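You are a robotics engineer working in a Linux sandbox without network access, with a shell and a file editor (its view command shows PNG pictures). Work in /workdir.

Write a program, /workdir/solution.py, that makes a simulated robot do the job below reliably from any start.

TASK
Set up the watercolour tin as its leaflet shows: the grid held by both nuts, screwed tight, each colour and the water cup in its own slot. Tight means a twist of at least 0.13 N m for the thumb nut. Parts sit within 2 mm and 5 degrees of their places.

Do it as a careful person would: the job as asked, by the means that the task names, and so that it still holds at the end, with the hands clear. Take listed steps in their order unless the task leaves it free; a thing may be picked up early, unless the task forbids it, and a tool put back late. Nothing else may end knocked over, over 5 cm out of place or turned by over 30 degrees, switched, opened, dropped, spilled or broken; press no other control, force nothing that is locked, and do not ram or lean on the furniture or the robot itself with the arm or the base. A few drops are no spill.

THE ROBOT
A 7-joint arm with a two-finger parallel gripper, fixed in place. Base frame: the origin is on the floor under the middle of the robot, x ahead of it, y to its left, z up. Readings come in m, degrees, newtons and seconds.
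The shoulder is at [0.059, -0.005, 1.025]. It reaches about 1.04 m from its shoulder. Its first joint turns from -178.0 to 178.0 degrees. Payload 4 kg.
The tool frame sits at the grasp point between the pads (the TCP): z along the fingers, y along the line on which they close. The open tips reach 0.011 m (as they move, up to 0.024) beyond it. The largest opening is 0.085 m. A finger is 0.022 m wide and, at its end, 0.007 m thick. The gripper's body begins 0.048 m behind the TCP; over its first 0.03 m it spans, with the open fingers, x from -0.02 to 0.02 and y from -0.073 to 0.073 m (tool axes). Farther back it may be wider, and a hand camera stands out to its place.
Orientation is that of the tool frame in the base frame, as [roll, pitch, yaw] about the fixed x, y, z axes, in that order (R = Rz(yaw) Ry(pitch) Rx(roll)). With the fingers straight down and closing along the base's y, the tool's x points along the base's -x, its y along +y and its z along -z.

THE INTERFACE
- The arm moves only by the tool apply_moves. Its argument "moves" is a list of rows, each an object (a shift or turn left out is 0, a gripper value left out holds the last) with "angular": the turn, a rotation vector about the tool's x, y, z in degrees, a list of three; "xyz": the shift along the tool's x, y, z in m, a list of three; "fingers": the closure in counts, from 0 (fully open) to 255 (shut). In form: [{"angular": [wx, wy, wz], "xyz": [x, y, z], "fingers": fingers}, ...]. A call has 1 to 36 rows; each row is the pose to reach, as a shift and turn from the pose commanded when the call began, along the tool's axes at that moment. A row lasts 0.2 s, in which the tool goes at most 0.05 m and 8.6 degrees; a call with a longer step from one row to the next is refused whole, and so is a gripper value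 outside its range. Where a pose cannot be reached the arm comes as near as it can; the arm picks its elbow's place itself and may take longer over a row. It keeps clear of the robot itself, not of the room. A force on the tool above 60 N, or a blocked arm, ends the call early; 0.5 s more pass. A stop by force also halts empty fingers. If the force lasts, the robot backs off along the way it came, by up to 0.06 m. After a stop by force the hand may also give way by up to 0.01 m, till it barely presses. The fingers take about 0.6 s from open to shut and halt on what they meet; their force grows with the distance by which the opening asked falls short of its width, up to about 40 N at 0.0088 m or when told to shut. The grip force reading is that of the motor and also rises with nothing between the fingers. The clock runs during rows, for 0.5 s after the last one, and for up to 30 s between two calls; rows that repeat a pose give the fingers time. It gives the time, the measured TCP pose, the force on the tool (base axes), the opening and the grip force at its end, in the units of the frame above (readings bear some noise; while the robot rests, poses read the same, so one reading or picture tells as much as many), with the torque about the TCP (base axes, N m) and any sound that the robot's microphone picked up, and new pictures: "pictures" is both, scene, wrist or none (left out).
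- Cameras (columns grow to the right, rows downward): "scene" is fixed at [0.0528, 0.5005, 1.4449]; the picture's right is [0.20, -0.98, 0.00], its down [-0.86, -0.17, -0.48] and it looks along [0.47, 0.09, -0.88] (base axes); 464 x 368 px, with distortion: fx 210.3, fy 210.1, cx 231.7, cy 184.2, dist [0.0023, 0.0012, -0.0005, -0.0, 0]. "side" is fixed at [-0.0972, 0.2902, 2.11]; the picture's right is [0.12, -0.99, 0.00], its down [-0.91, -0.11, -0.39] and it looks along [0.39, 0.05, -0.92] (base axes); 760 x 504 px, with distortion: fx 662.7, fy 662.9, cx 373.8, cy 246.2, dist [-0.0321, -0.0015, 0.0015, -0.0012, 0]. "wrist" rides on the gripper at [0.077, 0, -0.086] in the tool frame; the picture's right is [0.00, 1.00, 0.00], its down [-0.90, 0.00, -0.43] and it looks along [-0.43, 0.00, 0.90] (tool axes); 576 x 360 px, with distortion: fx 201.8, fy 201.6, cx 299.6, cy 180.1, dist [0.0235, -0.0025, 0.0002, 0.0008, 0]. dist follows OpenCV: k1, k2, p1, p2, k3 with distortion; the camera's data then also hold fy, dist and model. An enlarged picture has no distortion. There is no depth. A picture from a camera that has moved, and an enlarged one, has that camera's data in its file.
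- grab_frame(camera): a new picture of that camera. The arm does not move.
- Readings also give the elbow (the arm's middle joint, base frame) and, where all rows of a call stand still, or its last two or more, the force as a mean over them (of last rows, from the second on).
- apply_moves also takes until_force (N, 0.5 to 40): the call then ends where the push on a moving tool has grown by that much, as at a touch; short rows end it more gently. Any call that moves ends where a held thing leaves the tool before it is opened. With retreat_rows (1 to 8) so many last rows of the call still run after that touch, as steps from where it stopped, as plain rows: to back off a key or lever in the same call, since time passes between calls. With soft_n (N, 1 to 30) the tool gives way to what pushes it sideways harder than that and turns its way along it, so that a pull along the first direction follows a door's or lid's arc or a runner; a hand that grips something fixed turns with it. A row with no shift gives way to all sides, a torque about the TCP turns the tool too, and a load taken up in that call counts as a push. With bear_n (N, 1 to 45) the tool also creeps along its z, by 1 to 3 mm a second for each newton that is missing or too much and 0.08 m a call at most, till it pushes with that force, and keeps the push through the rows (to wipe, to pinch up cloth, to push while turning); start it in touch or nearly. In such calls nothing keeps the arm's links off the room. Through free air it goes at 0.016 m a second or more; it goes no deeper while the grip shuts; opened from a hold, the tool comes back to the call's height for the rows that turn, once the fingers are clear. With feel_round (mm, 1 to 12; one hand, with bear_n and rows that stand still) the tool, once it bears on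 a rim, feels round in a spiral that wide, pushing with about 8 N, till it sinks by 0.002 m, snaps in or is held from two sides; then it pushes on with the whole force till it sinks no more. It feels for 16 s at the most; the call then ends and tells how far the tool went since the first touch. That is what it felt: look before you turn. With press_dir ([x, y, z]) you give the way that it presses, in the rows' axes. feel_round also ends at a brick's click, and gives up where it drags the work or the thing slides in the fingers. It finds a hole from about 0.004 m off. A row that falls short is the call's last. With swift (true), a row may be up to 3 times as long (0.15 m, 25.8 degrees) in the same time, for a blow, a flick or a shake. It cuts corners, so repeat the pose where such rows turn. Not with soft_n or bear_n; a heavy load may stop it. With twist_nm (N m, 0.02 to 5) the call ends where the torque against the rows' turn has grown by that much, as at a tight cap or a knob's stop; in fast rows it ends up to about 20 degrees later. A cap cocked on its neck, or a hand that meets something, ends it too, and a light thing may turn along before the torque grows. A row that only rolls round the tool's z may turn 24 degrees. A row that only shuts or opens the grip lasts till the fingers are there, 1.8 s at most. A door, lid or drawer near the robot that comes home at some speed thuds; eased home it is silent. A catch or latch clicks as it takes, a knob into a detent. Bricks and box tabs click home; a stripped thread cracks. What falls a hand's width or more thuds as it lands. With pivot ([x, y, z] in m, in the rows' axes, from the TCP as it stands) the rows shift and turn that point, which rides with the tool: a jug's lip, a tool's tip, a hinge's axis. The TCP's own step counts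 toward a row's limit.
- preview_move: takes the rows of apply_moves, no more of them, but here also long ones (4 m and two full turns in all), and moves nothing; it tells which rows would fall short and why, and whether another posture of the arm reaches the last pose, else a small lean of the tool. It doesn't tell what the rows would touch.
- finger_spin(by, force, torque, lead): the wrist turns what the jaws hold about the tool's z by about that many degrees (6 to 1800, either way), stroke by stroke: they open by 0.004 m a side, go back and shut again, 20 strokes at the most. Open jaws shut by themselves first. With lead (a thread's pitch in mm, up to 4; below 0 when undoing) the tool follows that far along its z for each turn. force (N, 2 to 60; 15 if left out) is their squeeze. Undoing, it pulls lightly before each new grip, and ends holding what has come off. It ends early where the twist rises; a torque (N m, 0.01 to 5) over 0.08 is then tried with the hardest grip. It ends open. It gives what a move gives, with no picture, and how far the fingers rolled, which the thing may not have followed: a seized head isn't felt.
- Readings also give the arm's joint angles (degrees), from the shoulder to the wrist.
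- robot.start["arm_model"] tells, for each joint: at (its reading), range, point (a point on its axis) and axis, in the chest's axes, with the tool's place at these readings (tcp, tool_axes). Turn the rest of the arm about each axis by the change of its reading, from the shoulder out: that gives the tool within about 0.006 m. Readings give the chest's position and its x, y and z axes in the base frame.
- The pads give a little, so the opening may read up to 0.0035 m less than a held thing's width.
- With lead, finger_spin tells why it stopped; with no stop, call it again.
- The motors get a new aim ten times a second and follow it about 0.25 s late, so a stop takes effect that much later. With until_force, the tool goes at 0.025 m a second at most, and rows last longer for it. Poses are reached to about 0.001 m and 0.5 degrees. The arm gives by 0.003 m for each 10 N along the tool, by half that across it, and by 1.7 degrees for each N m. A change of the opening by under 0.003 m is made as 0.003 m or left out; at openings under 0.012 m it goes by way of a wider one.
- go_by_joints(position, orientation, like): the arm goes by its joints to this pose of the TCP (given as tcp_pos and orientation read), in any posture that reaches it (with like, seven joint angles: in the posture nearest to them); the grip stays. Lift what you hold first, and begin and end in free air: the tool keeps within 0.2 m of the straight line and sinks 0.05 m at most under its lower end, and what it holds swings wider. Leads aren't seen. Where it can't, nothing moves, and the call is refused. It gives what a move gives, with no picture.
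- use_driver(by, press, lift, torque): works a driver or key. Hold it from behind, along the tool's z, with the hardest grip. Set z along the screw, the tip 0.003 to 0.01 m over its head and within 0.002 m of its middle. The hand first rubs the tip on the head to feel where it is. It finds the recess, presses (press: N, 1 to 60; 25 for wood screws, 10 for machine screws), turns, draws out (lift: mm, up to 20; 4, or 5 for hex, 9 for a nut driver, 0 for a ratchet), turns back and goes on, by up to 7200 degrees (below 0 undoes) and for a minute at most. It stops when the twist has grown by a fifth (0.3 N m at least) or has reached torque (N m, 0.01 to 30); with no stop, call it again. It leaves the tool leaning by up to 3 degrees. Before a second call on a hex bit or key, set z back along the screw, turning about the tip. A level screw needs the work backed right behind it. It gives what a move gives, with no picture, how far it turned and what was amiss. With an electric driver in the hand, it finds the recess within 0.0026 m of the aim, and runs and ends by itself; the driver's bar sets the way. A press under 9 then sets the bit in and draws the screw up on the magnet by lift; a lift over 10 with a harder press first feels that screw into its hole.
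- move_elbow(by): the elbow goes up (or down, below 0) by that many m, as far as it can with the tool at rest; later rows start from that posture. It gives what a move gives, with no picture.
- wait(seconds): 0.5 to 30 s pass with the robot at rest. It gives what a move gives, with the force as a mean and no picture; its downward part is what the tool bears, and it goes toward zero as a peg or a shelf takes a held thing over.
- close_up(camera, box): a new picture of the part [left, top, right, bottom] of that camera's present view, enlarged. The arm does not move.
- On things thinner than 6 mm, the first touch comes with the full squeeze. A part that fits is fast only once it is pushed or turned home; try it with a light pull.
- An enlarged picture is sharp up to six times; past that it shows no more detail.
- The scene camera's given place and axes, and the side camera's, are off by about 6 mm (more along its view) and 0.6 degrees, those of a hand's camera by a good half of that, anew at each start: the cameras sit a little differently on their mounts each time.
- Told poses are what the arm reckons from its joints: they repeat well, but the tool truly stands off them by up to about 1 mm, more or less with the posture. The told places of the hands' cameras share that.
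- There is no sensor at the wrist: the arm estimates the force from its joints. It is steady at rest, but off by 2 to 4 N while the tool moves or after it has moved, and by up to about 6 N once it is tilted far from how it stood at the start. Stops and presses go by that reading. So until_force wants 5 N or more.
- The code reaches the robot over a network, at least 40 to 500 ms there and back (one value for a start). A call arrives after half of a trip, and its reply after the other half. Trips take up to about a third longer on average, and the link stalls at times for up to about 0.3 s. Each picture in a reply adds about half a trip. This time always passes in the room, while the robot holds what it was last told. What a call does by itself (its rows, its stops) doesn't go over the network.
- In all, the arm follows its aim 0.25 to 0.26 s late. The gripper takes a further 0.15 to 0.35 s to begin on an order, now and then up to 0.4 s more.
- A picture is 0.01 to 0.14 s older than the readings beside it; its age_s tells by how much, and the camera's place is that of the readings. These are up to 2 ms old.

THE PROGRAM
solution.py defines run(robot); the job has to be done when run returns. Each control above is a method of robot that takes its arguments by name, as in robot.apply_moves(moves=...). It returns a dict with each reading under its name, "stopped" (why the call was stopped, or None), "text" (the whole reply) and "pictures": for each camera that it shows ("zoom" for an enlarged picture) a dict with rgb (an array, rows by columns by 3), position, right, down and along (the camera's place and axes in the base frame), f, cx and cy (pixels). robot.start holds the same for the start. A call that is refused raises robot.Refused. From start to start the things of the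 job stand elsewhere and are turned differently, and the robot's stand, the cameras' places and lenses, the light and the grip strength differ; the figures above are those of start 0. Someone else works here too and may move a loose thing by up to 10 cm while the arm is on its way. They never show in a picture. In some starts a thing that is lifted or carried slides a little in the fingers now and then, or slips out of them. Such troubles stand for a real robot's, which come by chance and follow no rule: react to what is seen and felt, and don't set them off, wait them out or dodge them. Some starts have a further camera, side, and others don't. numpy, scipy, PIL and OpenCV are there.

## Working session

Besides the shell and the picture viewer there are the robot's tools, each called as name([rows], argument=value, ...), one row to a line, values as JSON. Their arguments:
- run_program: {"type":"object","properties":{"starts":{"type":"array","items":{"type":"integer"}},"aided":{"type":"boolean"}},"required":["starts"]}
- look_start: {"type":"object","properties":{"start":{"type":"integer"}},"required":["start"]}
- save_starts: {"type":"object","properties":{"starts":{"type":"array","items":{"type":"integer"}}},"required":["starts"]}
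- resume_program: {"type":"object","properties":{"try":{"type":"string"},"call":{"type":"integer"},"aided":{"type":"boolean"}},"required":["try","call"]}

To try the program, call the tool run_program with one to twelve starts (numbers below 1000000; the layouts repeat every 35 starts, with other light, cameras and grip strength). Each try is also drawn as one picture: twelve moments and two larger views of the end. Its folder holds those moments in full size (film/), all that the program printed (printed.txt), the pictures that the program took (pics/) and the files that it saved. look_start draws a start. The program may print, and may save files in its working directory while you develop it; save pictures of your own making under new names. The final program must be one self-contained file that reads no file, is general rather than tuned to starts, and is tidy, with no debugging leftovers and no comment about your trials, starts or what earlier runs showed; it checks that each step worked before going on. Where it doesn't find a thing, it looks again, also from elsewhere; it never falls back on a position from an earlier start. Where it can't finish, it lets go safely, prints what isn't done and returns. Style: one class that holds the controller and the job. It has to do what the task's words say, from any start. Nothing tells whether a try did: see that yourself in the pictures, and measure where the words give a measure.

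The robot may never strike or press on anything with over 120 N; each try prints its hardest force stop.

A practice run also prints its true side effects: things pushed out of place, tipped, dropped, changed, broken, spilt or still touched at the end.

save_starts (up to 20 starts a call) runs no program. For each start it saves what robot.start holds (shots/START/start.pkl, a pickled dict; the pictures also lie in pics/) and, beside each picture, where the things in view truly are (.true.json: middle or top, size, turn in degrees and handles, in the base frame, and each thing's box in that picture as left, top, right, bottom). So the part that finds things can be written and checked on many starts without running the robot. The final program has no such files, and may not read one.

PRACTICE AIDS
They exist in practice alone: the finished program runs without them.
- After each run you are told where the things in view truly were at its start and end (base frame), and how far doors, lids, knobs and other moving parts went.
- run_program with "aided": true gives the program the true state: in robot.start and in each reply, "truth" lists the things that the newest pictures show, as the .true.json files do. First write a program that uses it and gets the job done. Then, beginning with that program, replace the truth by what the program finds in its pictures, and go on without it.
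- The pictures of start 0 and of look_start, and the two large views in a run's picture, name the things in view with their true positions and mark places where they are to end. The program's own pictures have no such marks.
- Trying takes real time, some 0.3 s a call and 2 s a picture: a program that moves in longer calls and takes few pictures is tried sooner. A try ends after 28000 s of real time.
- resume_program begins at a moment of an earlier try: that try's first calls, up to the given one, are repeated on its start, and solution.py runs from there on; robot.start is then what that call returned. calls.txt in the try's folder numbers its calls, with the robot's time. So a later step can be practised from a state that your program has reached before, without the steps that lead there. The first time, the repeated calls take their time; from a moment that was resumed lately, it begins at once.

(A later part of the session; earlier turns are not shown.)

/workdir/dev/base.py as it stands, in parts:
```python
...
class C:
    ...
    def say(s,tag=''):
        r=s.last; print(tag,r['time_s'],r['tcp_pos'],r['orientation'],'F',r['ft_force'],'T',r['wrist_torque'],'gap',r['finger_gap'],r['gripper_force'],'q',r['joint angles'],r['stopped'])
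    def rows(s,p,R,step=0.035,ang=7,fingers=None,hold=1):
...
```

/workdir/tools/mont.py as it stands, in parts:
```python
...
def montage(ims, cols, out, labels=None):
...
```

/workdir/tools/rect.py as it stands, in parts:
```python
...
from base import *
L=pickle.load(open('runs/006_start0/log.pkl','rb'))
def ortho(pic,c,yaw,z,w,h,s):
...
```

View /workdir/view/m1.png

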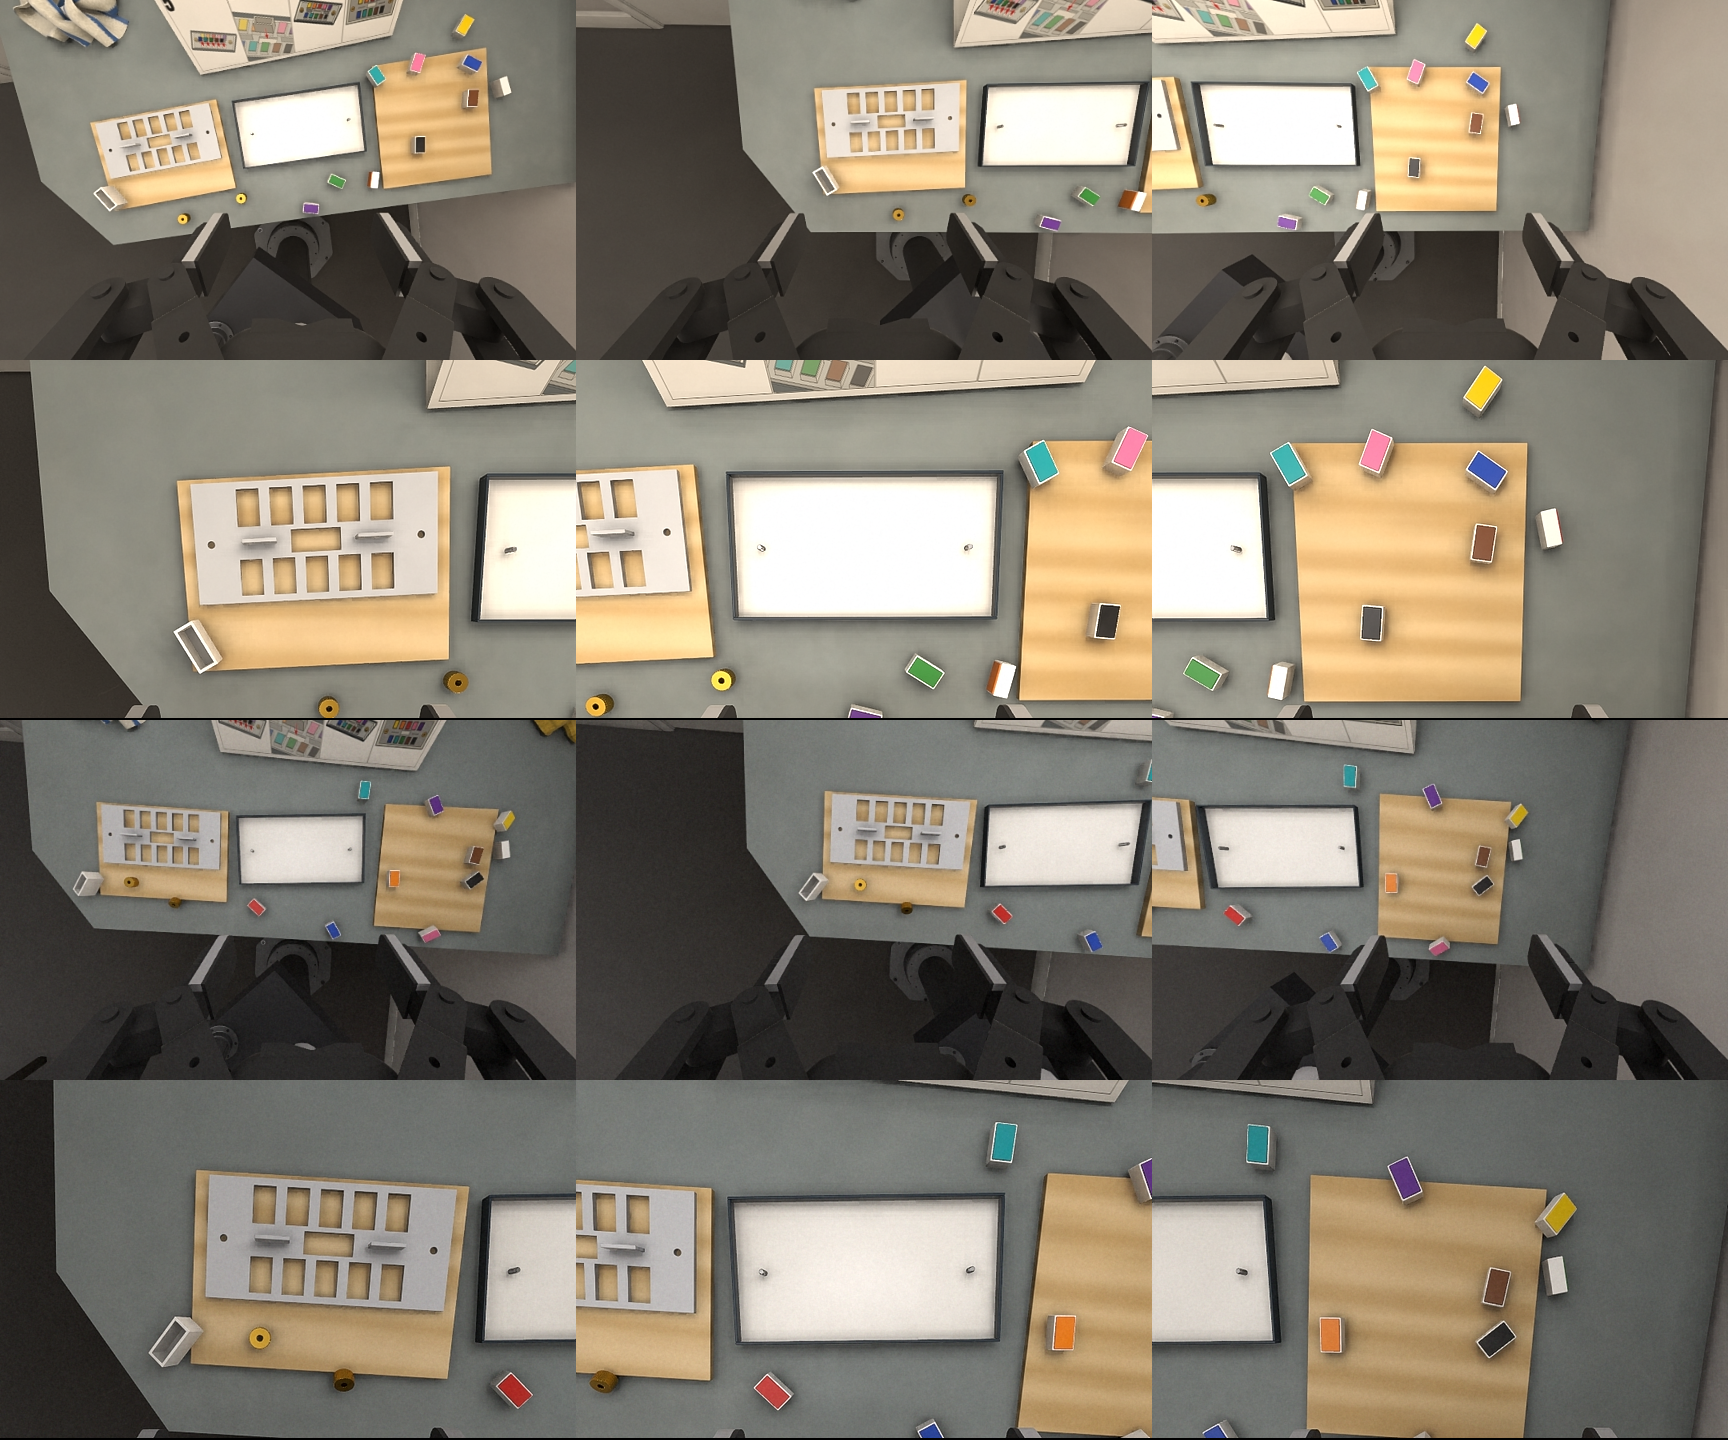

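```bash
cd /workdir; mkdir -p src; cat > src/a_geom.py <<'E'
import itertools
from types import SimpleNamespace as Rec

import cv2
import numpy as np
from scipy.spatial.transform import Rotation

X, Y, Z = np.eye(3)


# ---------------------------------------------------------------- poses (4 x 4, metres, degrees)

def shift(x=0.0, y=0.0, z=0.0):
    pose = np.eye(4)
    pose[:3, 3] = x, y, z
    return pose


def turn(axis, degrees=1.0):
    pose = np.eye(4)
    pose[:3, :3] = cv2.Rodrigues(np.radians(np.asarray(axis, float) * degrees))[0]
    return pose


def placed(pose, point):
    """The orientation of pose, at another point."""
    pose = pose.copy()
    pose[:3, 3] = point
    return pose


def nudged(pose, change):
    """Pose shifted by change[:3] (mm) and turned about its own origin by change[3:] (degrees), in base axes."""
    return placed(turn(change[3:]) @ pose, pose[:3, 3] + np.asarray(change[:3]) / 1000)


def inverse(pose):
    return placed(np.pad(pose[:3, :3].T, (0, 1)) + np.diag([0, 0, 0, 1.0]), -pose[:3, :3].T @ pose[:3, 3])


def mapped(pose, points):
    return np.asarray(points) @ pose[:3, :3].T + pose[:3, 3]


def unit(v):
    return v / (np.linalg.norm(v, axis=-1, keepdims=True) + 1e-12)


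def rotation_vector(pose):
    return Rotation.from_matrix(pose[:3, :3]).as_rotvec(degrees=True)


def angle_between(a, b):
    return np.degrees(np.arccos(np.clip(unit(a) @ unit(b), -1, 1)))


def heading(v):
    return np.degrees(np.arctan2(v[1], v[0]))


def wrapped(degrees):
    return (degrees + 180) % 360 - 180


def aligning(a, b):
    """The smallest turn that takes direction a to direction b."""
    return turn(unit(np.cross(a, b)), angle_between(a, b))


def pointing_down(yaw, pitch=0.0):
    """Tool orientation with the camera towards yaw; a positive pitch swings the fingers that way, too."""
    return turn(Z, yaw) @ turn(X, 180) @ turn(Y, pitch)


def block(pose, size):
    return Rec(pose=pose, back=inverse(pose), half=np.asarray(size) / 2)


def distance_to(solid, points):
    """Signed distance from points to a block."""
    excess = np.abs(mapped(solid.back, points)) - solid.half
    return np.linalg.norm(np.maximum(excess, 0), axis=-1) + np.minimum(excess.max(-1), 0)


def hidden_by(solid, eye, points):
    """Which of the points a block hides from the eye."""
    start = mapped(solid.back, eye)
    ray = mapped(solid.back, points) - start + 1e-12
    a, b = (-solid.half - start) / ray, (solid.half - start) / ray
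    enter, leave = np.minimum(a, b).max(-1), np.maximum(a, b).min(-1)
    return (enter < leave) & (enter < 1) & (leave > 0)

E
cat > src/b_shapes.py <<'E'

# ---------------------------------------------------------------- edge models
# A model is a table with a row per edge point: place, normals of the two faces that meet there, kind, tone.
# Tone tells whether the thing is lighter (1) or darker (-1) than what lies behind it, 0 if that varies.

CONVEX, CONCAVE, OUTLINE = 0, 1, 2


def edge_rows(points, first, second, kind, tone):
    points = np.asarray(points, float)
    columns = [points, first, second, [kind], [tone]]
    return np.hstack([np.broadcast_to(c, (len(points), np.shape(c)[-1])) for c in columns])


def rectangle_edges(centre, size, count, face=Z, wall=1, kind=CONVEX, tone=0):
    """A level rectangle where a face meets walls that look outward (wall 1) or inward (-1)."""
    rows = []
    for (out, along), sign in itertools.product(((0, 1), (1, 0)), (1, -1)):
        steps = np.linspace(-0.42, 0.42, count[along])[:, None] * size[along] * np.eye(3)[along]
        normal = sign * np.eye(3)[out]
        rows.append(edge_rows(np.add(centre, normal * size[out] / 2 + steps), face, wall * normal, kind, tone))
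    return np.vstack(rows)


def box_edges(centre, size, count, kind=CONVEX, tone=0):
    rows = [rectangle_edges(centre + s * Z * size[2] / 2, size, count, s * Z, 1, kind, tone) for s in (1, -1)]
    for a, b in itertools.product((1, -1), repeat=2):
        steps = np.linspace(-0.38, 0.38, count[2])[:, None] * size[2] * Z
        rows.append(edge_rows(centre + steps + (a * size[0] / 2, b * size[1] / 2, 0), a * X, b * Y, kind, tone))
    return np.vstack(rows)


def spokes(count, phase=0.0):
    angles = 2 * np.pi * (np.arange(count) + phase) / count
    return np.c_[np.cos(angles), np.sin(angles), np.zeros(count)]


def circle_edges(centre, diameter, count, face=Z, wall=1, kind=CONVEX, tone=0):
    return edge_rows(centre + spokes(count) * diameter / 2, face, wall * spokes(count), kind, tone)


def barrel_edges(centre, diameter, heights, tone=0):
    return np.vstack([edge_rows(centre + spokes(48) * diameter / 2 + h * Z, spokes(48, -0.5), spokes(48, 0.5),
                                OUTLINE, tone) for h in heights])

E
cat > src/c_fit.py <<'E'

# ---------------------------------------------------------------- fitting models to pictures

def pixels(view, points):
    """Where points given in the camera's axes show in the picture."""
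    return points[..., :2] / np.maximum(points[..., 2:], 1e-3) * view.f + view.centre


def in_picture(view, uv, margin=2):
    size = np.array(view.rgb.shape[1::-1])
    return np.all((uv >= margin) & (uv <= size - 1 - margin), axis=-1)


def sampled(image, uv):
    return cv2.remap(image, uv.astype(np.float32), None, cv2.INTER_LINEAR, borderMode=cv2.BORDER_REPLICATE)


def visible_edges(view, model, pose, blockers=()):
    """The model's edge points that a view shows: body points, pixels, picture normals and contrast signs."""
    rows, eye = model.edges, mapped(inverse(pose), view.pose[:3, 3])
    sight = unit(eye - rows[:, :3])
    first, second = (sight * rows[:, 3:6]).sum(1), (sight * rows[:, 6:9]).sum(1)
    both, one = (first > 0) & (second > 0), (first > 0) != (second > 0)
    keep = np.choose(rows[:, 9].astype(int), [both | one, both, one])
    for solid in model.solids:
        keep &= ~hidden_by(solid, eye, rows[:, :3])
    for solid in blockers:
        keep &= ~hidden_by(solid, view.pose[:3, 3], mapped(pose, rows[:, :3]))
    to_camera = inverse(view.pose) @ pose
    local = mapped(to_camera, rows[:, :3])
    uv = pixels(view, local)
    keep &= in_picture(view, uv) & (local[:, 2] > 0.02)
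    rows, uv, both, first = rows[keep], uv[keep], both[keep], first[keep]
    points, n1, n2, tone = rows[:, :3], rows[:, 3:6], rows[:, 6:9], rows[:, 10]
    along = unit(pixels(view, mapped(to_camera, points + 1e-3 * unit(np.cross(n1, n2)))) - uv)
    normal = along[:, ::-1] * (1, -1)
    inward = np.where(both[:, None], (n1 - n2) * np.where(rows[:, 9:10] == CONCAVE, -1, 1), -n1 - n2)
    normal *= np.sign(((pixels(view, mapped(to_camera, points + 1e-4 * inward)) - uv) * normal).sum(1))[:, None]
    up1, up2 = n1 @ pose[2, :3], n2 @ pose[2, :3]
    crease = np.where((np.abs(up1 - up2) > 0.5) & (tone != 0), np.sign(up1 - up2), 0)
    outline = np.where((tone > 0) & (np.where(first > 0, up1, up2) < 0.7), 0, tone)
    return points, uv, normal, np.where(both, crease, outline)


def nearest_edges(view, uv, normal, sign, reach):
    """Offset along the normal (pixels) and strength (0 to 1) of the best picture edge within reach."""
    if not len(uv):
        return np.zeros(0), np.zeros(0)
    step = max(0.5, reach / 14)
    offsets = step * np.arange(-np.ceil(reach / step) - 2, np.ceil(reach / step) + 3)
    line = uv[:, None] + offsets[None, :, None] * normal[:, None]
    across = normal[:, None, ::-1] * (1, -1)
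    profile = sum(sampled(view.levels, line + k * across) for k in (-1.5, 0, 1.5)) / 3
    slope = (profile[:, 2:] - profile[:, :-2]) / min(2 * step, 2.5)
    response = np.where(sign[:, None] != 0, sign[:, None] * slope[..., 3], np.linalg.norm(slope[..., :3], axis=2) / 1.5)
    left, middle, right = response[:, :-2], response[:, 1:-1], response[:, 2:]
    offsets = offsets[2:-2]
    strength = np.where((middle >= left) & (middle > right) & (middle > 0), middle / (np.abs(middle) + 0.03), 0)
    best = np.argmax(strength * np.exp(-0.5 * (offsets / reach) ** 2), axis=1)
    left, middle, right, strength = (a[np.arange(len(uv)), best] for a in (left, middle, right, strength))
    return offsets[best] + step * np.clip(0.5 * (right - left) / (2 * middle - left - right + 1e-9), -1, 1), strength


def adjust(scene, spread, reaches):
    """Least-squares values for which the edges of scene(values) lie on the edges in its pictures.

    scene gives a list of (view, model, pose, blockers); spread is how far each value may be from zero;
    reaches are the distances (mm) within which edges are sought, round by round."""
    spread = np.asarray(spread, float)
    values = np.zeros(len(spread))
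    for reach in reaches:
        pairs = []
        for view, model, pose, blockers in scene(values):
            points, uv, normal, sign = visible_edges(view, model, pose, blockers)
            span = max(1.5, reach * pixels_per_mm(view, pose[:3, 3]))
            offset, strength = nearest_edges(view, uv, normal, sign, span)
            pairs.append((points, uv + offset[:, None] * normal, normal, strength, np.full(len(uv), span / 3)))

        def residuals(at):
            return np.concatenate([((pixels(view, mapped(inverse(view.pose) @ pose, p[0])) - p[1]) * p[2]).sum(1)
                                   for (view, _, pose, _), p in zip(scene(at), pairs)])

        strength, scale = (np.concatenate([p[k] for p in pairs]) for k in (3, 4))
        error = residuals(values)
        slopes = np.stack([(residuals(values + 0.01 * e) - error) / 0.01 for e in np.eye(len(values))], axis=1)
        change = np.zeros(len(values))
        for _ in range(4):
            weight = (strength / scale) ** 2 / (1 + ((error + slopes @ change) / scale) ** 2) ** 2
            change = -np.linalg.solve(slopes.T @ (weight[:, None] * slopes) + np.diag(spread ** -2),
                                      slopes.T @ (weight * error) + values / spread ** 2)
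        values = values + change
    return values


def pixels_per_mm(view, point):
    return view.f / max(mapped(inverse(view.pose), point)[2], 0.05) / 1000


def agreement(view, model, pose, blockers=()):
    """How well the picture bears out the model's edges at a pose (0 to 1), and how many it shows."""
    _, uv, normal, sign = visible_edges(view, model, pose, blockers)
    span = max(1.3, 0.5 * pixels_per_mm(view, pose[:3, 3]))
    offset, strength = nearest_edges(view, uv, normal, sign, span)
    return np.sum(np.clip(2 * strength - 0.3, 0, 1) * np.exp(-(offset / span) ** 2)) / max(len(uv), 20), len(uv)


FREE = (8, 8, 8, 15, 15, 15)
LEVEL = (8, 8, 8, 0.01, 0.01, 8)


def refined(view, model, pose, reaches, blockers=(), spread=FREE):
    values = adjust(lambda v: [(view, model, nudged(pose, v), blockers)], spread, reaches)
    return nudged(pose, values)


def view_of(picture, mount=np.eye(4)):
    """A picture without distortion, with its camera's pose and the log levels that edges are sought in."""
    rgb, centre = np.ascontiguousarray(picture["rgb"]), np.array([picture["cx"], picture["cy"]])
    if "dist" in picture:
        lens = np.array([[picture["f"], 0, centre[0]], [0, picture["fy"], centre[1]], [0, 0, 1]])
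        ideal = np.array([[picture["f"], 0, centre[0]], [0, picture["f"], centre[1]], [0, 0, 1]])
        rgb = cv2.undistort(rgb, lens, np.asarray(picture["dist"], float), None, ideal)
    pose = shift(*picture["position"])
    pose[:3, :3] = Rotation.from_matrix(np.c_[picture["right"], picture["down"], picture["along"]]).as_matrix()
    smooth = cv2.GaussianBlur(rgb.astype(np.float32), (0, 0), 0.7)
    levels = np.log(np.dstack([smooth, smooth.min(2)]) + 25)
    return Rec(rgb=smooth, levels=levels, f=picture["f"], centre=centre, pose=pose @ mount)

E
cat > tools/lib.py <<'E'
import sys, glob, pickle, os
for _f in sorted(glob.glob('/workdir/src/[a-y]_*.py')): exec(compile(open(_f).read(),_f,'exec'))
sys.path.insert(0,'/workdir/tools'); from mont import montage
def draw(view,items,scale=1):
    im=cv2.resize(np.clip(view.rgb,0,255).astype('u1')[...,::-1].copy(),None,fx=scale,fy=scale,interpolation=cv2.INTER_CUBIC)
    for model,pose,bl in items:
        p,uv,n,s=visible_edges(view,model,pose,bl)
        for (u,v),sg in zip(uv,s): cv2.circle(im,(int(((u+.5)*scale-.5)*16),int(((v+.5)*scale-.5)*16)),20,[(255,0,255),(0,0,255),(0,255,0)][int(sg)],-1,cv2.LINE_AA,4)
    return im
def tool_of(l):
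    T=shift(*l['p']); T[:3,:3]=l['R']; return T
def thing(tr,name,k=0): return [t for t in tr if t['name']==name][k]
np.set_printoptions(precision=2,suppress=True,linewidth=200)
E
cat > tools/dims.py <<'E'
exec(open('/workdir/tools/lib.py').read())
mm=1e-3
def tin(d):
    w,fl,sx,sd,sh,hh=(np.array([3,2,108,6,16,18])+d)*mm
    inner=(0.28-2*w,0.15-2*w)
    e=[rectangle_edges(hh*Z,(0.28,0.15),(40,24),Z,1,OUTLINE,-1),rectangle_edges(0*Z,(0.28,0.15),(40,24),-Z,1,OUTLINE,-1),
       rectangle_edges(hh*Z,inner,(40,24),Z,-1,OUTLINE,-1),rectangle_edges(fl*Z,inner,(40,24),Z,-1,CONCAVE,1)]
    for s in (1,-1): e+=[circle_edges(s*sx*X+sh*Z,sd,16,kind=OUTLINE),barrel_edges(s*sx*X,sd,np.linspace(0.005,0.013,4),-1),circle_edges(s*sx*X+fl*Z,sd,16,-Z,kind=OUTLINE,tone=-1)]
    return Rec(edges=np.vstack(e),solids=[])
def grid(d):
    t,px,py,sw,sl,cw,cl,hx,hd,rx,rl,rt,rh=(np.array([4,34,35,23.2,37.2,51.2,23.2,108,7.6,57,34,4,22])+d)*mm
    e=[rectangle_edges(t*Z,(0.25,0.122),(24,12),tone=1),rectangle_edges(t*Z,(cw,cl),(8,4),wall=-1,tone=1)]
    for i in range(-2,3):
        for j in (1,-1): e.append(rectangle_edges((i*px,j*py,t),(sw,sl),(4,6),wall=-1,tone=1))
    sol=[]
    for s in (1,-1):
        e+=[circle_edges(s*hx*X+t*Z,hd,12,wall=-1,tone=1),rectangle_edges(s*rx*X+rh*Z,(rl,rt),(8,2),tone=1)]
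        sol.append(block(shift(s*rx,0,rh/2),(rl-1e-4,rt-1e-4,rh-1e-4)))
    return Rec(edges=np.vstack(e),solids=sol)
out=[];ims=[]
for d in sorted(glob.glob('runs/008*')):
    D=pickle.load(open(d+'/log.pkl','rb')); L=D['log']; tr=D['truth']
    t=thing(tr,'studio paint tin'); g=thing(tr,'pan grid')
    T0=shift(*t['centre'][:2],0.74)@turn(Z,t['yaw']); G0=shift(*g['centre'][:2],0.749)@turn(Z,g['yaw'])
    V=[view_of(l['pic']) for l in L if l['tag'] in('cal','survey')]
    def scene(v,dt=np.zeros(6),dg=np.zeros(13)):
        M=nudged(np.eye(4),v[:6]); r=[]; mt,mg=tin(dt),grid(dg)
        for k,w in enumerate(V):
            w=Rec(**{**vars(w),'pose':w.pose@M})
            if k>0: r.append((w,mt,nudged(T0,[*v[6:9],0,0,v[9]]),[]))
            if k in(0,5): r.append((w,mg,nudged(G0,[*v[10:13],0,0,v[13]]),[]))
        return r
    v=adjust(scene,[5,5,5,1,1,1]+[5]*8,[5,4,3,2,2,1,1,1])
    # dims with the pairs fixed
    from scipy.optimize import least_squares
    x=np.r_[v,np.zeros(19)]
    for it in range(3):
        prs=[]
        for w,m,P,b in scene(x[:14],x[14:20],x[20:]):
            p,uv,n,s=visible_edges(w,m,P,b); idx=[np.flatnonzero((m.edges[:,:3]==q).all(1))[0] for q in p]
            o,st=nearest_edges(w,uv,n,s,3 if it==0 else 2); prs.append((idx,uv+o[:,None]*n,n,st))
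        def res(x):
            return np.concatenate([((pixels(w,mapped(inverse(w.pose)@P,m.edges[p[0],:3]))-p[1])*p[2]).sum(1)*p[3] for (w,m,P,b),p in zip(scene(x[:14],x[14:20],x[20:]),prs)]+[x[14:]*0.05])
        r=least_squares(res,x,loss='soft_l1',f_scale=0.3,max_nfev=5,diff_step=None); x=r.x
    print(d[-7:],'mount',x[:6],'tin',x[6:10],'grid',x[10:14],'med res',np.median(abs(r.fun)).round(3)); out.append(x[14:])
    if len(ims)<6: ims+=[draw(w,[(m,P,b)]) for w,m,P,b in scene(x[:14],x[14:20],x[20:])][-4:-1]
out=np.array(out); print(out.mean(0)+[3,2,108,6,16,18,4,34,35,23.2,37.2,51.2,23.2,108,7.6,57,34,4,22]); print(out.std(0))
montage(ims,3,'view/m1.png')
E
time python3 tools/dims.py
```

```text
start16 mount [-0.84  0.85 -2.44  0.02  0.07  0.07] tin [-0.32  1.64  2.53 -0.  ] grid [-0.92  0.57  1.18 -0.33] med res 0.137
start20 mount [-1.78  1.2  -2.03  0.22 -0.37  0.25] tin [-0.64  0.71  2.88  0.22] grid [-0.09  0.82  0.63  0.  ] med res 0.15
start22 mount [-1.27  3.95 -2.63  0.15 -0.17  0.12] tin [-0.66 -1.09  1.78 -0.14] grid [-0.54 -0.28  1.18 -0.14] med res 0.123
start29 mount [-0.63  1.06 -9.65  0.2   0.38  0.1 ] tin [-1.    0.99  5.4  -0.29] grid [0.32 0.14 4.84 0.08] med res 0.116
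_start4 mount [-1.66 -4.54  8.63  0.19  0.36  0.03] tin [ 0.33  0.42 -6.7  -0.27] grid [ -0.83   2.16 -12.46  -0.1 ] med res 0.177
_start8 mount [ 1.1   4.06 -1.67  0.32  0.16  0.17] tin [ 0.94  0.65  2.22 -0.08] grid [ 0.76  1.77  2.11 -0.32] med res 0.117
[  2.72   2.05 108.12   5.49  14.02  13.1    5.63  34.01  34.97  22.84  36.66  50.96  22.82 108.01   6.26  57.47  33.67   3.55  20.44]
[0.19 2.14 0.3  0.39 2.29 0.54 0.1  0.03 0.03 0.22 0.27 0.25 0.29 0.15 0.37 0.13 0.22 0.14 0.17]
real	0m33.739s
user	0m36.681s
sys	0m0.333s
```

View /workdir/view/m1.png

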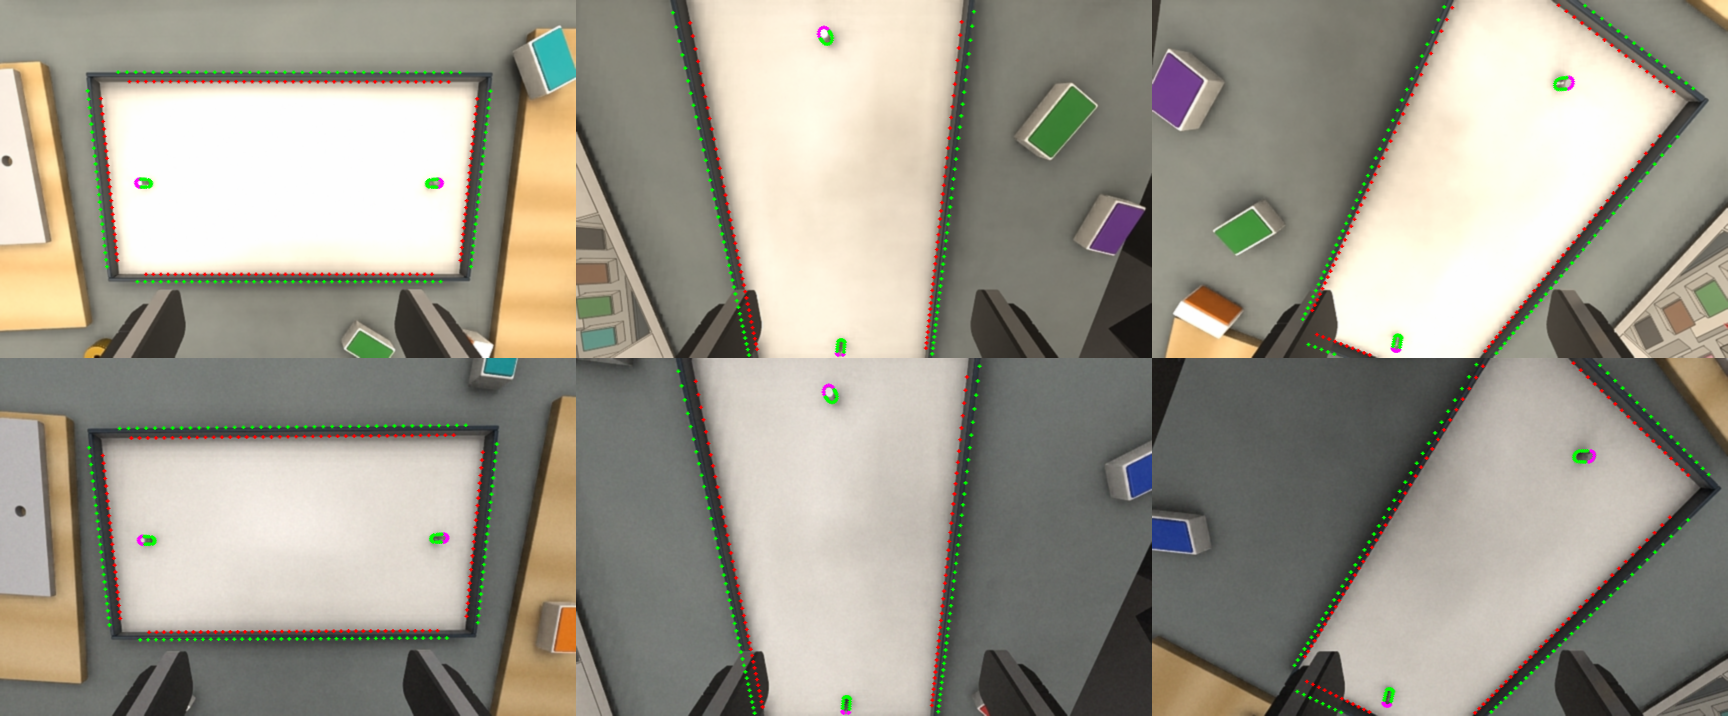

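```bash
cd /workdir; python3 - <<'E'
exec(open('/workdir/tools/lib.py').read())
ims=[];lab=[];f=[]
for d in sorted(glob.glob('runs/008*')):
    D=pickle.load(open(d+'/log.pkl','rb')); L=D['log']
    f+=[l['pic']['rgb'][...,::-1] for l in L if l['tag']=='fing']
    for l in L:
        if l['tag'].startswith('near') and thing(D['truth'],l['tag'][5:])['tilt']>0 or l['tag']=='near:thumb nut' and d[-2:] in('t8','20'):
            ims.append(l['pic']['rgb'][:,108:468,::-1]); lab.append(d[-2:]+l['tag'][4:])
montage(f[:6],2,'view/m1.png'); montage([cv2.resize(i,None,fx=.8,fy=.8,interpolation=cv2.INTER_AREA) for i in ims],6,'view/m2.png',lab)
E
```

```text
(no output)
```

View /workdir/view/m1.png

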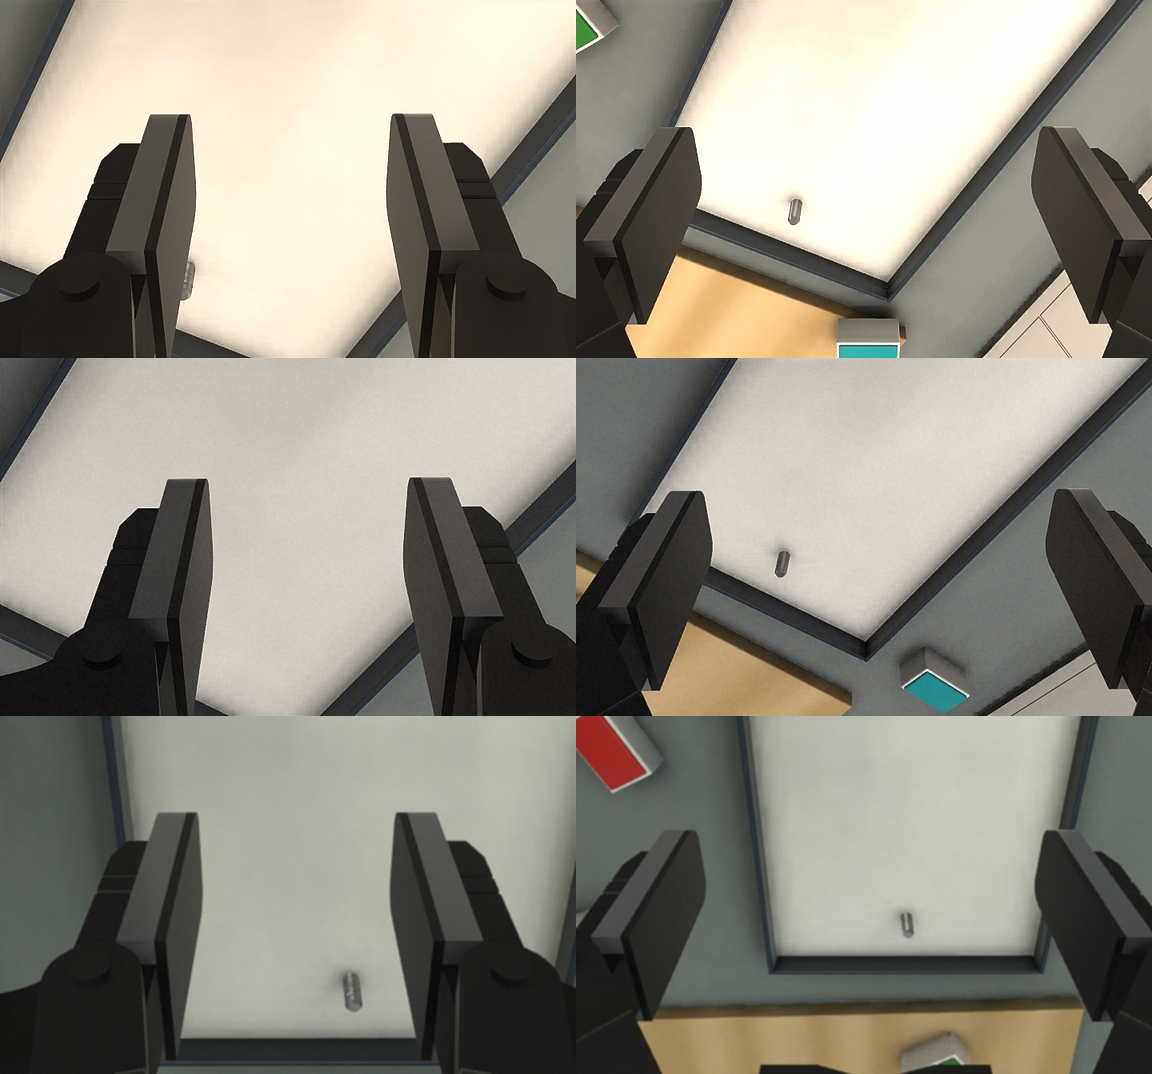

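View /workdir/view/m2.png

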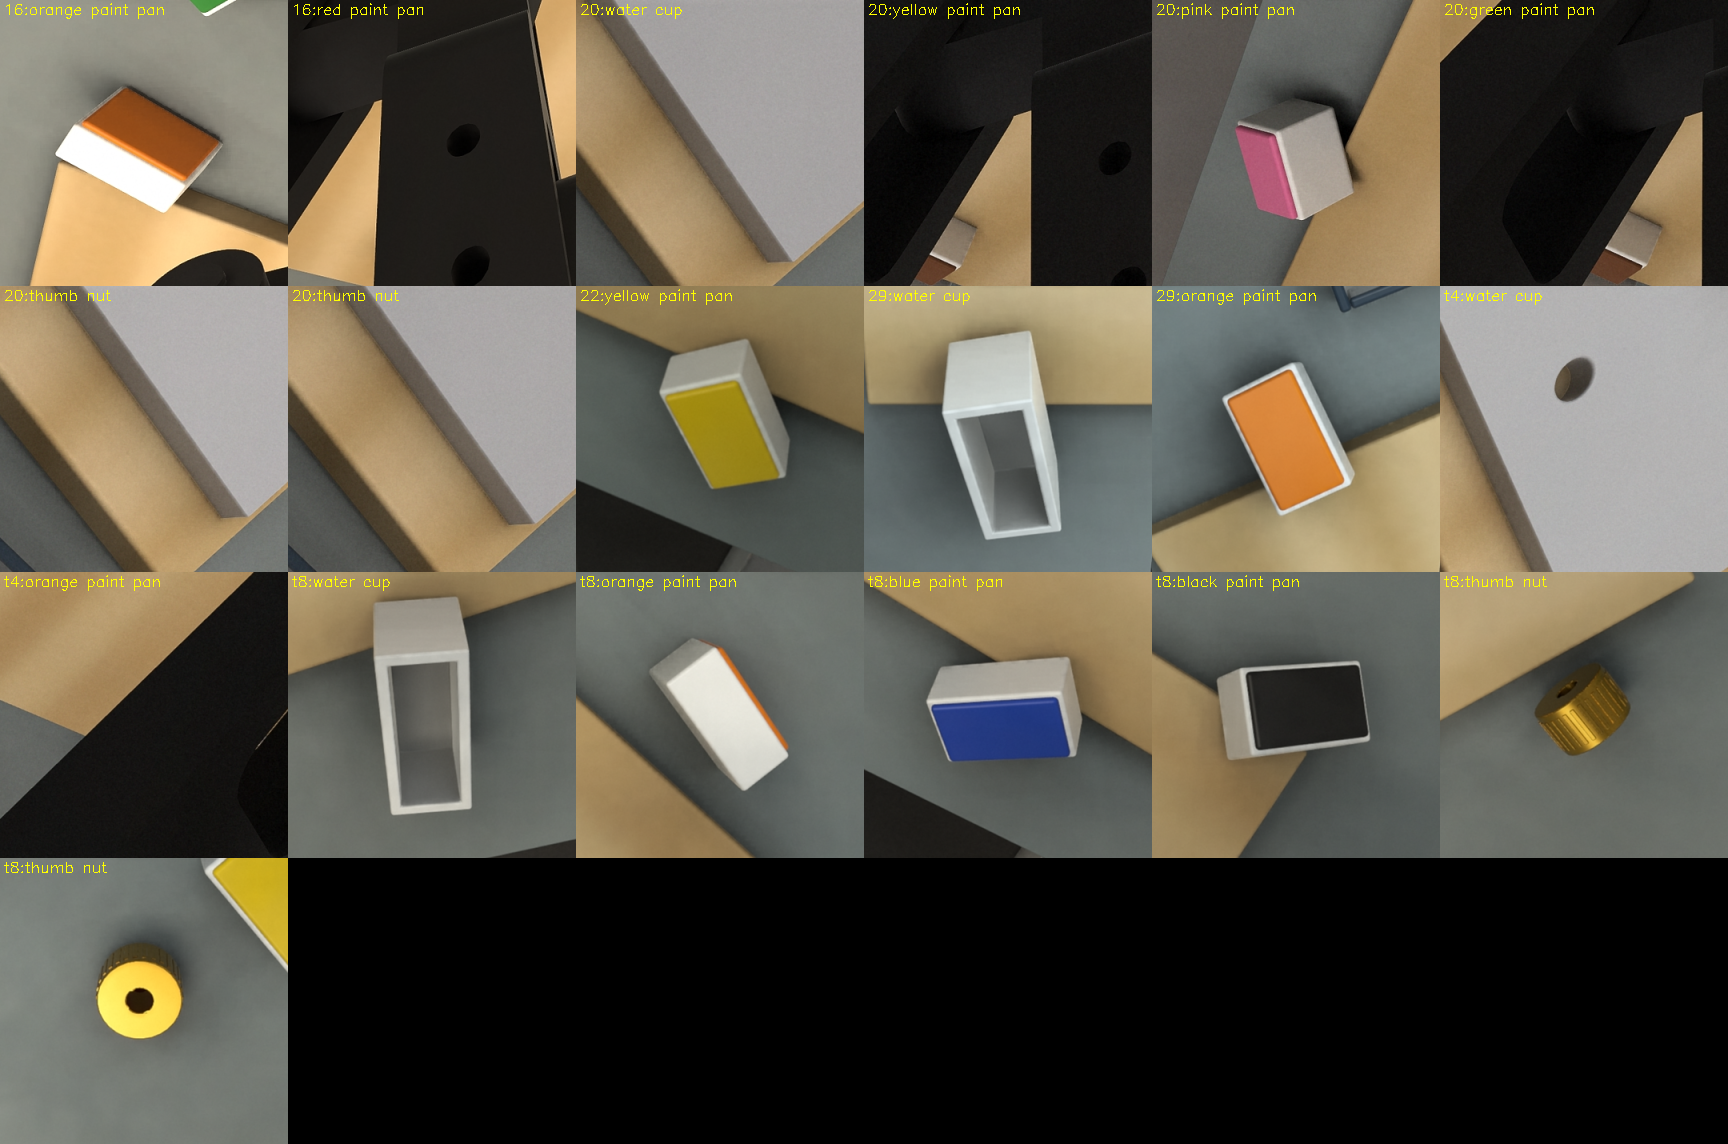

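```bash
cd /workdir; python3 - <<'E'
import re
s=open('src/c_fit.py').read()
s=s.replace("""    slope = (profile[:, 2:] - profile[:, :-2]) / min(2 * step, 2.5)
""","""    slope = (profile[:, 2:] - profile[:, :-2]) / min(2 * step, 2.5) / (profile.mean((1, 2), keepdims=True) + 25)
""")
s=s.replace("levels = np.log(np.dstack([smooth, smooth.min(2)]) + 25)","levels = np.dstack([smooth, smooth.min(2)])").replace("and the log levels that edges are sought in","and the levels (colours, whiteness) that edges are sought in")
open('src/c_fit.py','w').write(s)
E
cat > tools/dims.py <<'E'
exec(open('/workdir/tools/lib.py').read())
from scipy.optimize import least_squares
mm=1e-3
TD=dict(w=3,fl=2,sx=108,sd=6,hh=14,sh=18); GD=dict(t=6,px=34,py=35,sw=23.2,sl=37.2,cw=51.2,cl=23.2,hx=108,hd=7.6,rx=57.5,rl=34,rt=4,rh=22); FD=dict(xw=11,y0=0,th=6.5,tip=11,c=5,ln=37.5)
def tin(d):
    w,fl,sx,sd,hh,sh=(np.array(list(TD.values()))+d)*mm
    inner=(0.28-2*w,0.15-2*w)
    e=[rectangle_edges(hh*Z,(0.28,0.15),(20,12),Z,1,OUTLINE,-1),rectangle_edges(0*Z,(0.28,0.15),(20,12),-Z,1,OUTLINE,-1),
       rectangle_edges(hh*Z,inner,(20,12),Z,-1,OUTLINE,-1),rectangle_edges(fl*Z,inner,(20,12),Z,-1,CONCAVE,1)]
    for s in (1,-1): e+=[circle_edges(s*sx*X+sh*Z,sd,16,kind=OUTLINE,tone=-1),barrel_edges(s*sx*X,sd,np.linspace(0.005,0.013,4),-1),circle_edges(s*sx*X+fl*Z,sd,16,-Z,kind=OUTLINE,tone=-1)]
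    return Rec(edges=np.vstack(e),solids=[])
def grid(d):
    t,px,py,sw,sl,cw,cl,hx,hd,rx,rl,rt,rh=(np.array(list(GD.values()))+d)*mm
    e=[rectangle_edges(t*Z,(0.25,0.122),(24,12),tone=1),rectangle_edges(0*Z,(0.25,0.122),(24,12),-Z,1,OUTLINE,0),rectangle_edges(t*Z,(cw,cl),(8,4),wall=-1,tone=1)]
    for i in range(-2,3):
        for j in (1,-1): e.append(rectangle_edges((i*px,j*py,t),(sw,sl),(3,4),wall=-1,tone=1))
    sol=[]
    for s in (1,-1):
        e+=[circle_edges(s*hx*X+t*Z,hd,12,wall=-1,tone=1),rectangle_edges(s*rx*X+rh*Z,(rl,rt),(8,2),tone=1)]
        sol.append(block(shift(s*rx,0,rh/2),(rl-1e-4,rt-1e-4,rh-1e-4)))
    return Rec(edges=np.vstack(e),solids=sol)
def fing(d,gap):
    xw,y0,th,tip,c,ln=(np.array(list(FD.values()))+d)*mm
    z=tip+np.sqrt(0.057**2-(gap/2-c)**2)-np.sqrt(0.057**2-(0.0425-c)**2); e=[]
    for s in (1,-1):
        yi=s*(gap/2+y0)
        e+=[edge_rows([(xw,yi+s*u*th,z) for u in np.linspace(.3,.85,6)],X,Z,OUTLINE,-1),
            edge_rows([(u*xw,yi,z) for u in np.linspace(-.6,.6,8)],-s*Y,Z,OUTLINE,-1),
            edge_rows([(-xw,yi,z-u*ln) for u in np.linspace(.15,.85,12)],-s*Y,-X,OUTLINE,-1),
            edge_rows([(xw,yi+s*th,z-u) for u in np.linspace(.002,.007,4)],s*Y,X,OUTLINE,-1)]
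    return Rec(edges=np.vstack(e),solids=[])
out=[];ims=[]
sets=[]
for d in sorted(glob.glob('runs/008*')):
    D=pickle.load(open(d+'/log.pkl','rb')); L=D['log']; tr=D['truth']
    A=[l for l in L if l['tag'] in('cal','survey')]
    sets.append((d,tr,A[1:],[A[0],A[5]],[l for l in L if l['tag']=='fing']))
L=pickle.load(open('runs/006_start0/log.pkl','rb'))
sets.append(('006_start0',json_tr:=__import__('json').load(open('shots/0/pics/000_side.true.json'))['things'],[l for l in L if l['tag']=='tin' and 'dist' not in l['pic']],[l for l in L if l['tag']=='grid' and 'dist' not in l['pic']],[]))
for d,tr,VT,VG,VF in sets:
    t=thing(tr,'studio paint tin'); g=thing(tr,'pan grid')
    T0=shift(*t['centre'][:2],0.74)@turn(Z,t['yaw']); G0=shift(*g['centre'][:2],0.749)@turn(Z,g['yaw'])
    V=[(view_of(l['pic']),k,l) for k,S in enumerate((VT,VG,VF)) for l in S]
    def scene(v,dd=np.zeros(25)):
        M=nudged(np.eye(4),v[:6]); r=[]; mt,mg=tin(dd[:6]),grid(dd[6:19])
        for w,k,l in V:
            w=Rec(**{**vars(w),'pose':w.pose@M})
            if k==0: r.append((w,mt,nudged(T0,[*v[6:8],0,0,0,v[8]]),[]))
            if k==1: r.append((w,mg,nudged(G0,[*v[9:11],0,0,0,v[11]]),[]))
            if k==2: r.append((w,fing(dd[19:],l['last']['finger_gap']),tool_of(l),[]))
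        return r
    v=adjust(scene,[5,5,5,1,1,1]+[5]*6,[5,4,3,2,2,1,1,1])
    x=np.r_[v,np.zeros(25)]; pri=np.ones(25)*0.05; pri[[5,18]]=1; pri[24]=10; pri[19]=3
    for it in range(3):
        prs=[]
        for w,m,P,b in scene(x[:12],x[12:]):
            p,uv,n,s=visible_edges(w,m,P,b); idx=[np.flatnonzero((m.edges[:,:3]==q).all(1))[0] for q in p]
            o,st=nearest_edges(w,uv,n,s,6 if len(p)<70 and it==0 else 3 if it<2 else 2); prs.append((idx,uv+o[:,None]*n,n,st))
        def res(x):
            return np.concatenate([((pixels(w,mapped(inverse(w.pose)@P,m.edges[p[0],:3]))-p[1])*p[2]).sum(1)*p[3] for (w,m,P,b),p in zip(scene(x[:12],x[12:]),prs)]+[x[12:]*pri])
        r=least_squares(res,x,loss='soft_l1',f_scale=0.3,max_nfev=5); x=r.x
    print(d[-7:],'mount',x[:6],'tin',x[6:9],'grid',x[9:12],'med res',np.median(abs(r.fun)).round(3)); out.append(x[12:]+[*TD.values(),*GD.values(),*FD.values()])
    if VF: ims+=[draw(w,[(m,P,b)]) for w,m,P,b in scene(x[:12],x[12:])][-2:]
out=np.array(out)
for k,n in enumerate([*TD,*GD,*FD]): print(n,out[:,k])
montage(ims[:4],2,'view/m1.png')
E
time python3 tools/dims.py
```

```text
start16 mount [-2.26  0.59 -1.18  0.05  0.32  0.13] tin [-0.03  1.74  0.06] grid [-0.44  0.56 -0.32] med res 0.165
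start20 mount [-4.1   0.09 -0.59  0.15  0.01  0.38] tin [-0.13  0.99  0.21] grid [0.68 0.89 0.  ] med res 0.196
start22 mount [-0.13  3.66 -1.01  0.14 -0.37  0.  ] tin [-0.82 -0.91 -0.13] grid [-0.63  0.19 -0.07] med res 0.151
start29 mount [-0.   -1.08 -6.2   0.14  0.51  0.13] tin [ 0.24 -0.44 -0.24] grid [ 1.61 -1.56  0.09] med res 0.12
_start4 mount [ 1.78 -2.42 -3.54  0.07  0.28  0.04] tin [-0.01 -0.57 -0.25] grid [-0.25 -0.93 -0.1 ] med res 0.151
_start8 mount [ 0.1   3.95 -1.78  0.29  0.37  0.23] tin [ 1.16  0.48 -0.02] grid [ 1.25  1.42 -0.31] med res 0.134
_start0 mount [-2.93 -0.19  1.65 -0.19  0.08 -0.19] tin [-0.31  0.45  0.23] grid [-0.31  0.88  0.05] med res 0.161
w [3.07 2.83 3.03 2.94 2.87 2.96 2.97]
fl [3.79 3.56 3.17 4.56 3.82 6.31 5.9 ]
sx [108.08 108.12 107.94 108.36 108.24 108.28 108.46]
sd [5.88 5.73 5.81 5.92 5.73 5.99 5.96]
hh [13.7  14.17 12.87 14.69 14.31 16.55 16.33]
sh [15.7  15.97 15.37 16.28 16.03 17.72 17.97]
t [5.12 4.13 4.02 6.21 5.65 7.15 7.24]
px [34.08 34.13 34.05 34.02 34.04 34.08 34.08]
py [35.03 35.07 35.03 34.99 35.01 35.04 35.08]
sw [23.36 23.36 23.03 22.8  23.36 23.26 23.29]
sl [37.25 37.29 36.88 36.73 37.21 37.19 37.26]
cw [51.47 51.64 51.33 51.05 51.42 51.47 51.45]
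cl [23.34 23.44 22.96 22.78 23.35 23.26 23.26]
hx [108.28 108.44 108.11 108.12 108.1  108.22 108.31]
hd [7.08 7.06 6.32 6.51 6.92 6.75 7.57]
rx [57.57 57.48 57.48 57.26 57.16 57.75 57.48]
rl [34.22 33.78 33.64 33.5  33.48 33.99 34.01]
rt [3.28 3.4  3.73 3.33 3.23 3.39 3.51]
rh [21.04 19.87 20.06 21.87 21.9  21.98 23.03]
xw [10.37 11.17 10.89 11.06  9.71 11.05 11.  ]
y0 [-0.01  0.15  0.06 -0.11 -0.17  0.1   0.  ]
th [7.02 6.38 6.46 6.32 7.34 6.51 6.5 ]
tip [10.98 11.38 12.35  9.93 10.06  9.81 11.  ]
c [5.54 7.28 6.28 5.7  5.51 6.03 5.  ]
ln [37.5 37.5 37.5 37.5 37.5 37.5 37.5]
real	0m44.119s
user	0m47.311s
sys	0m0.359s
```

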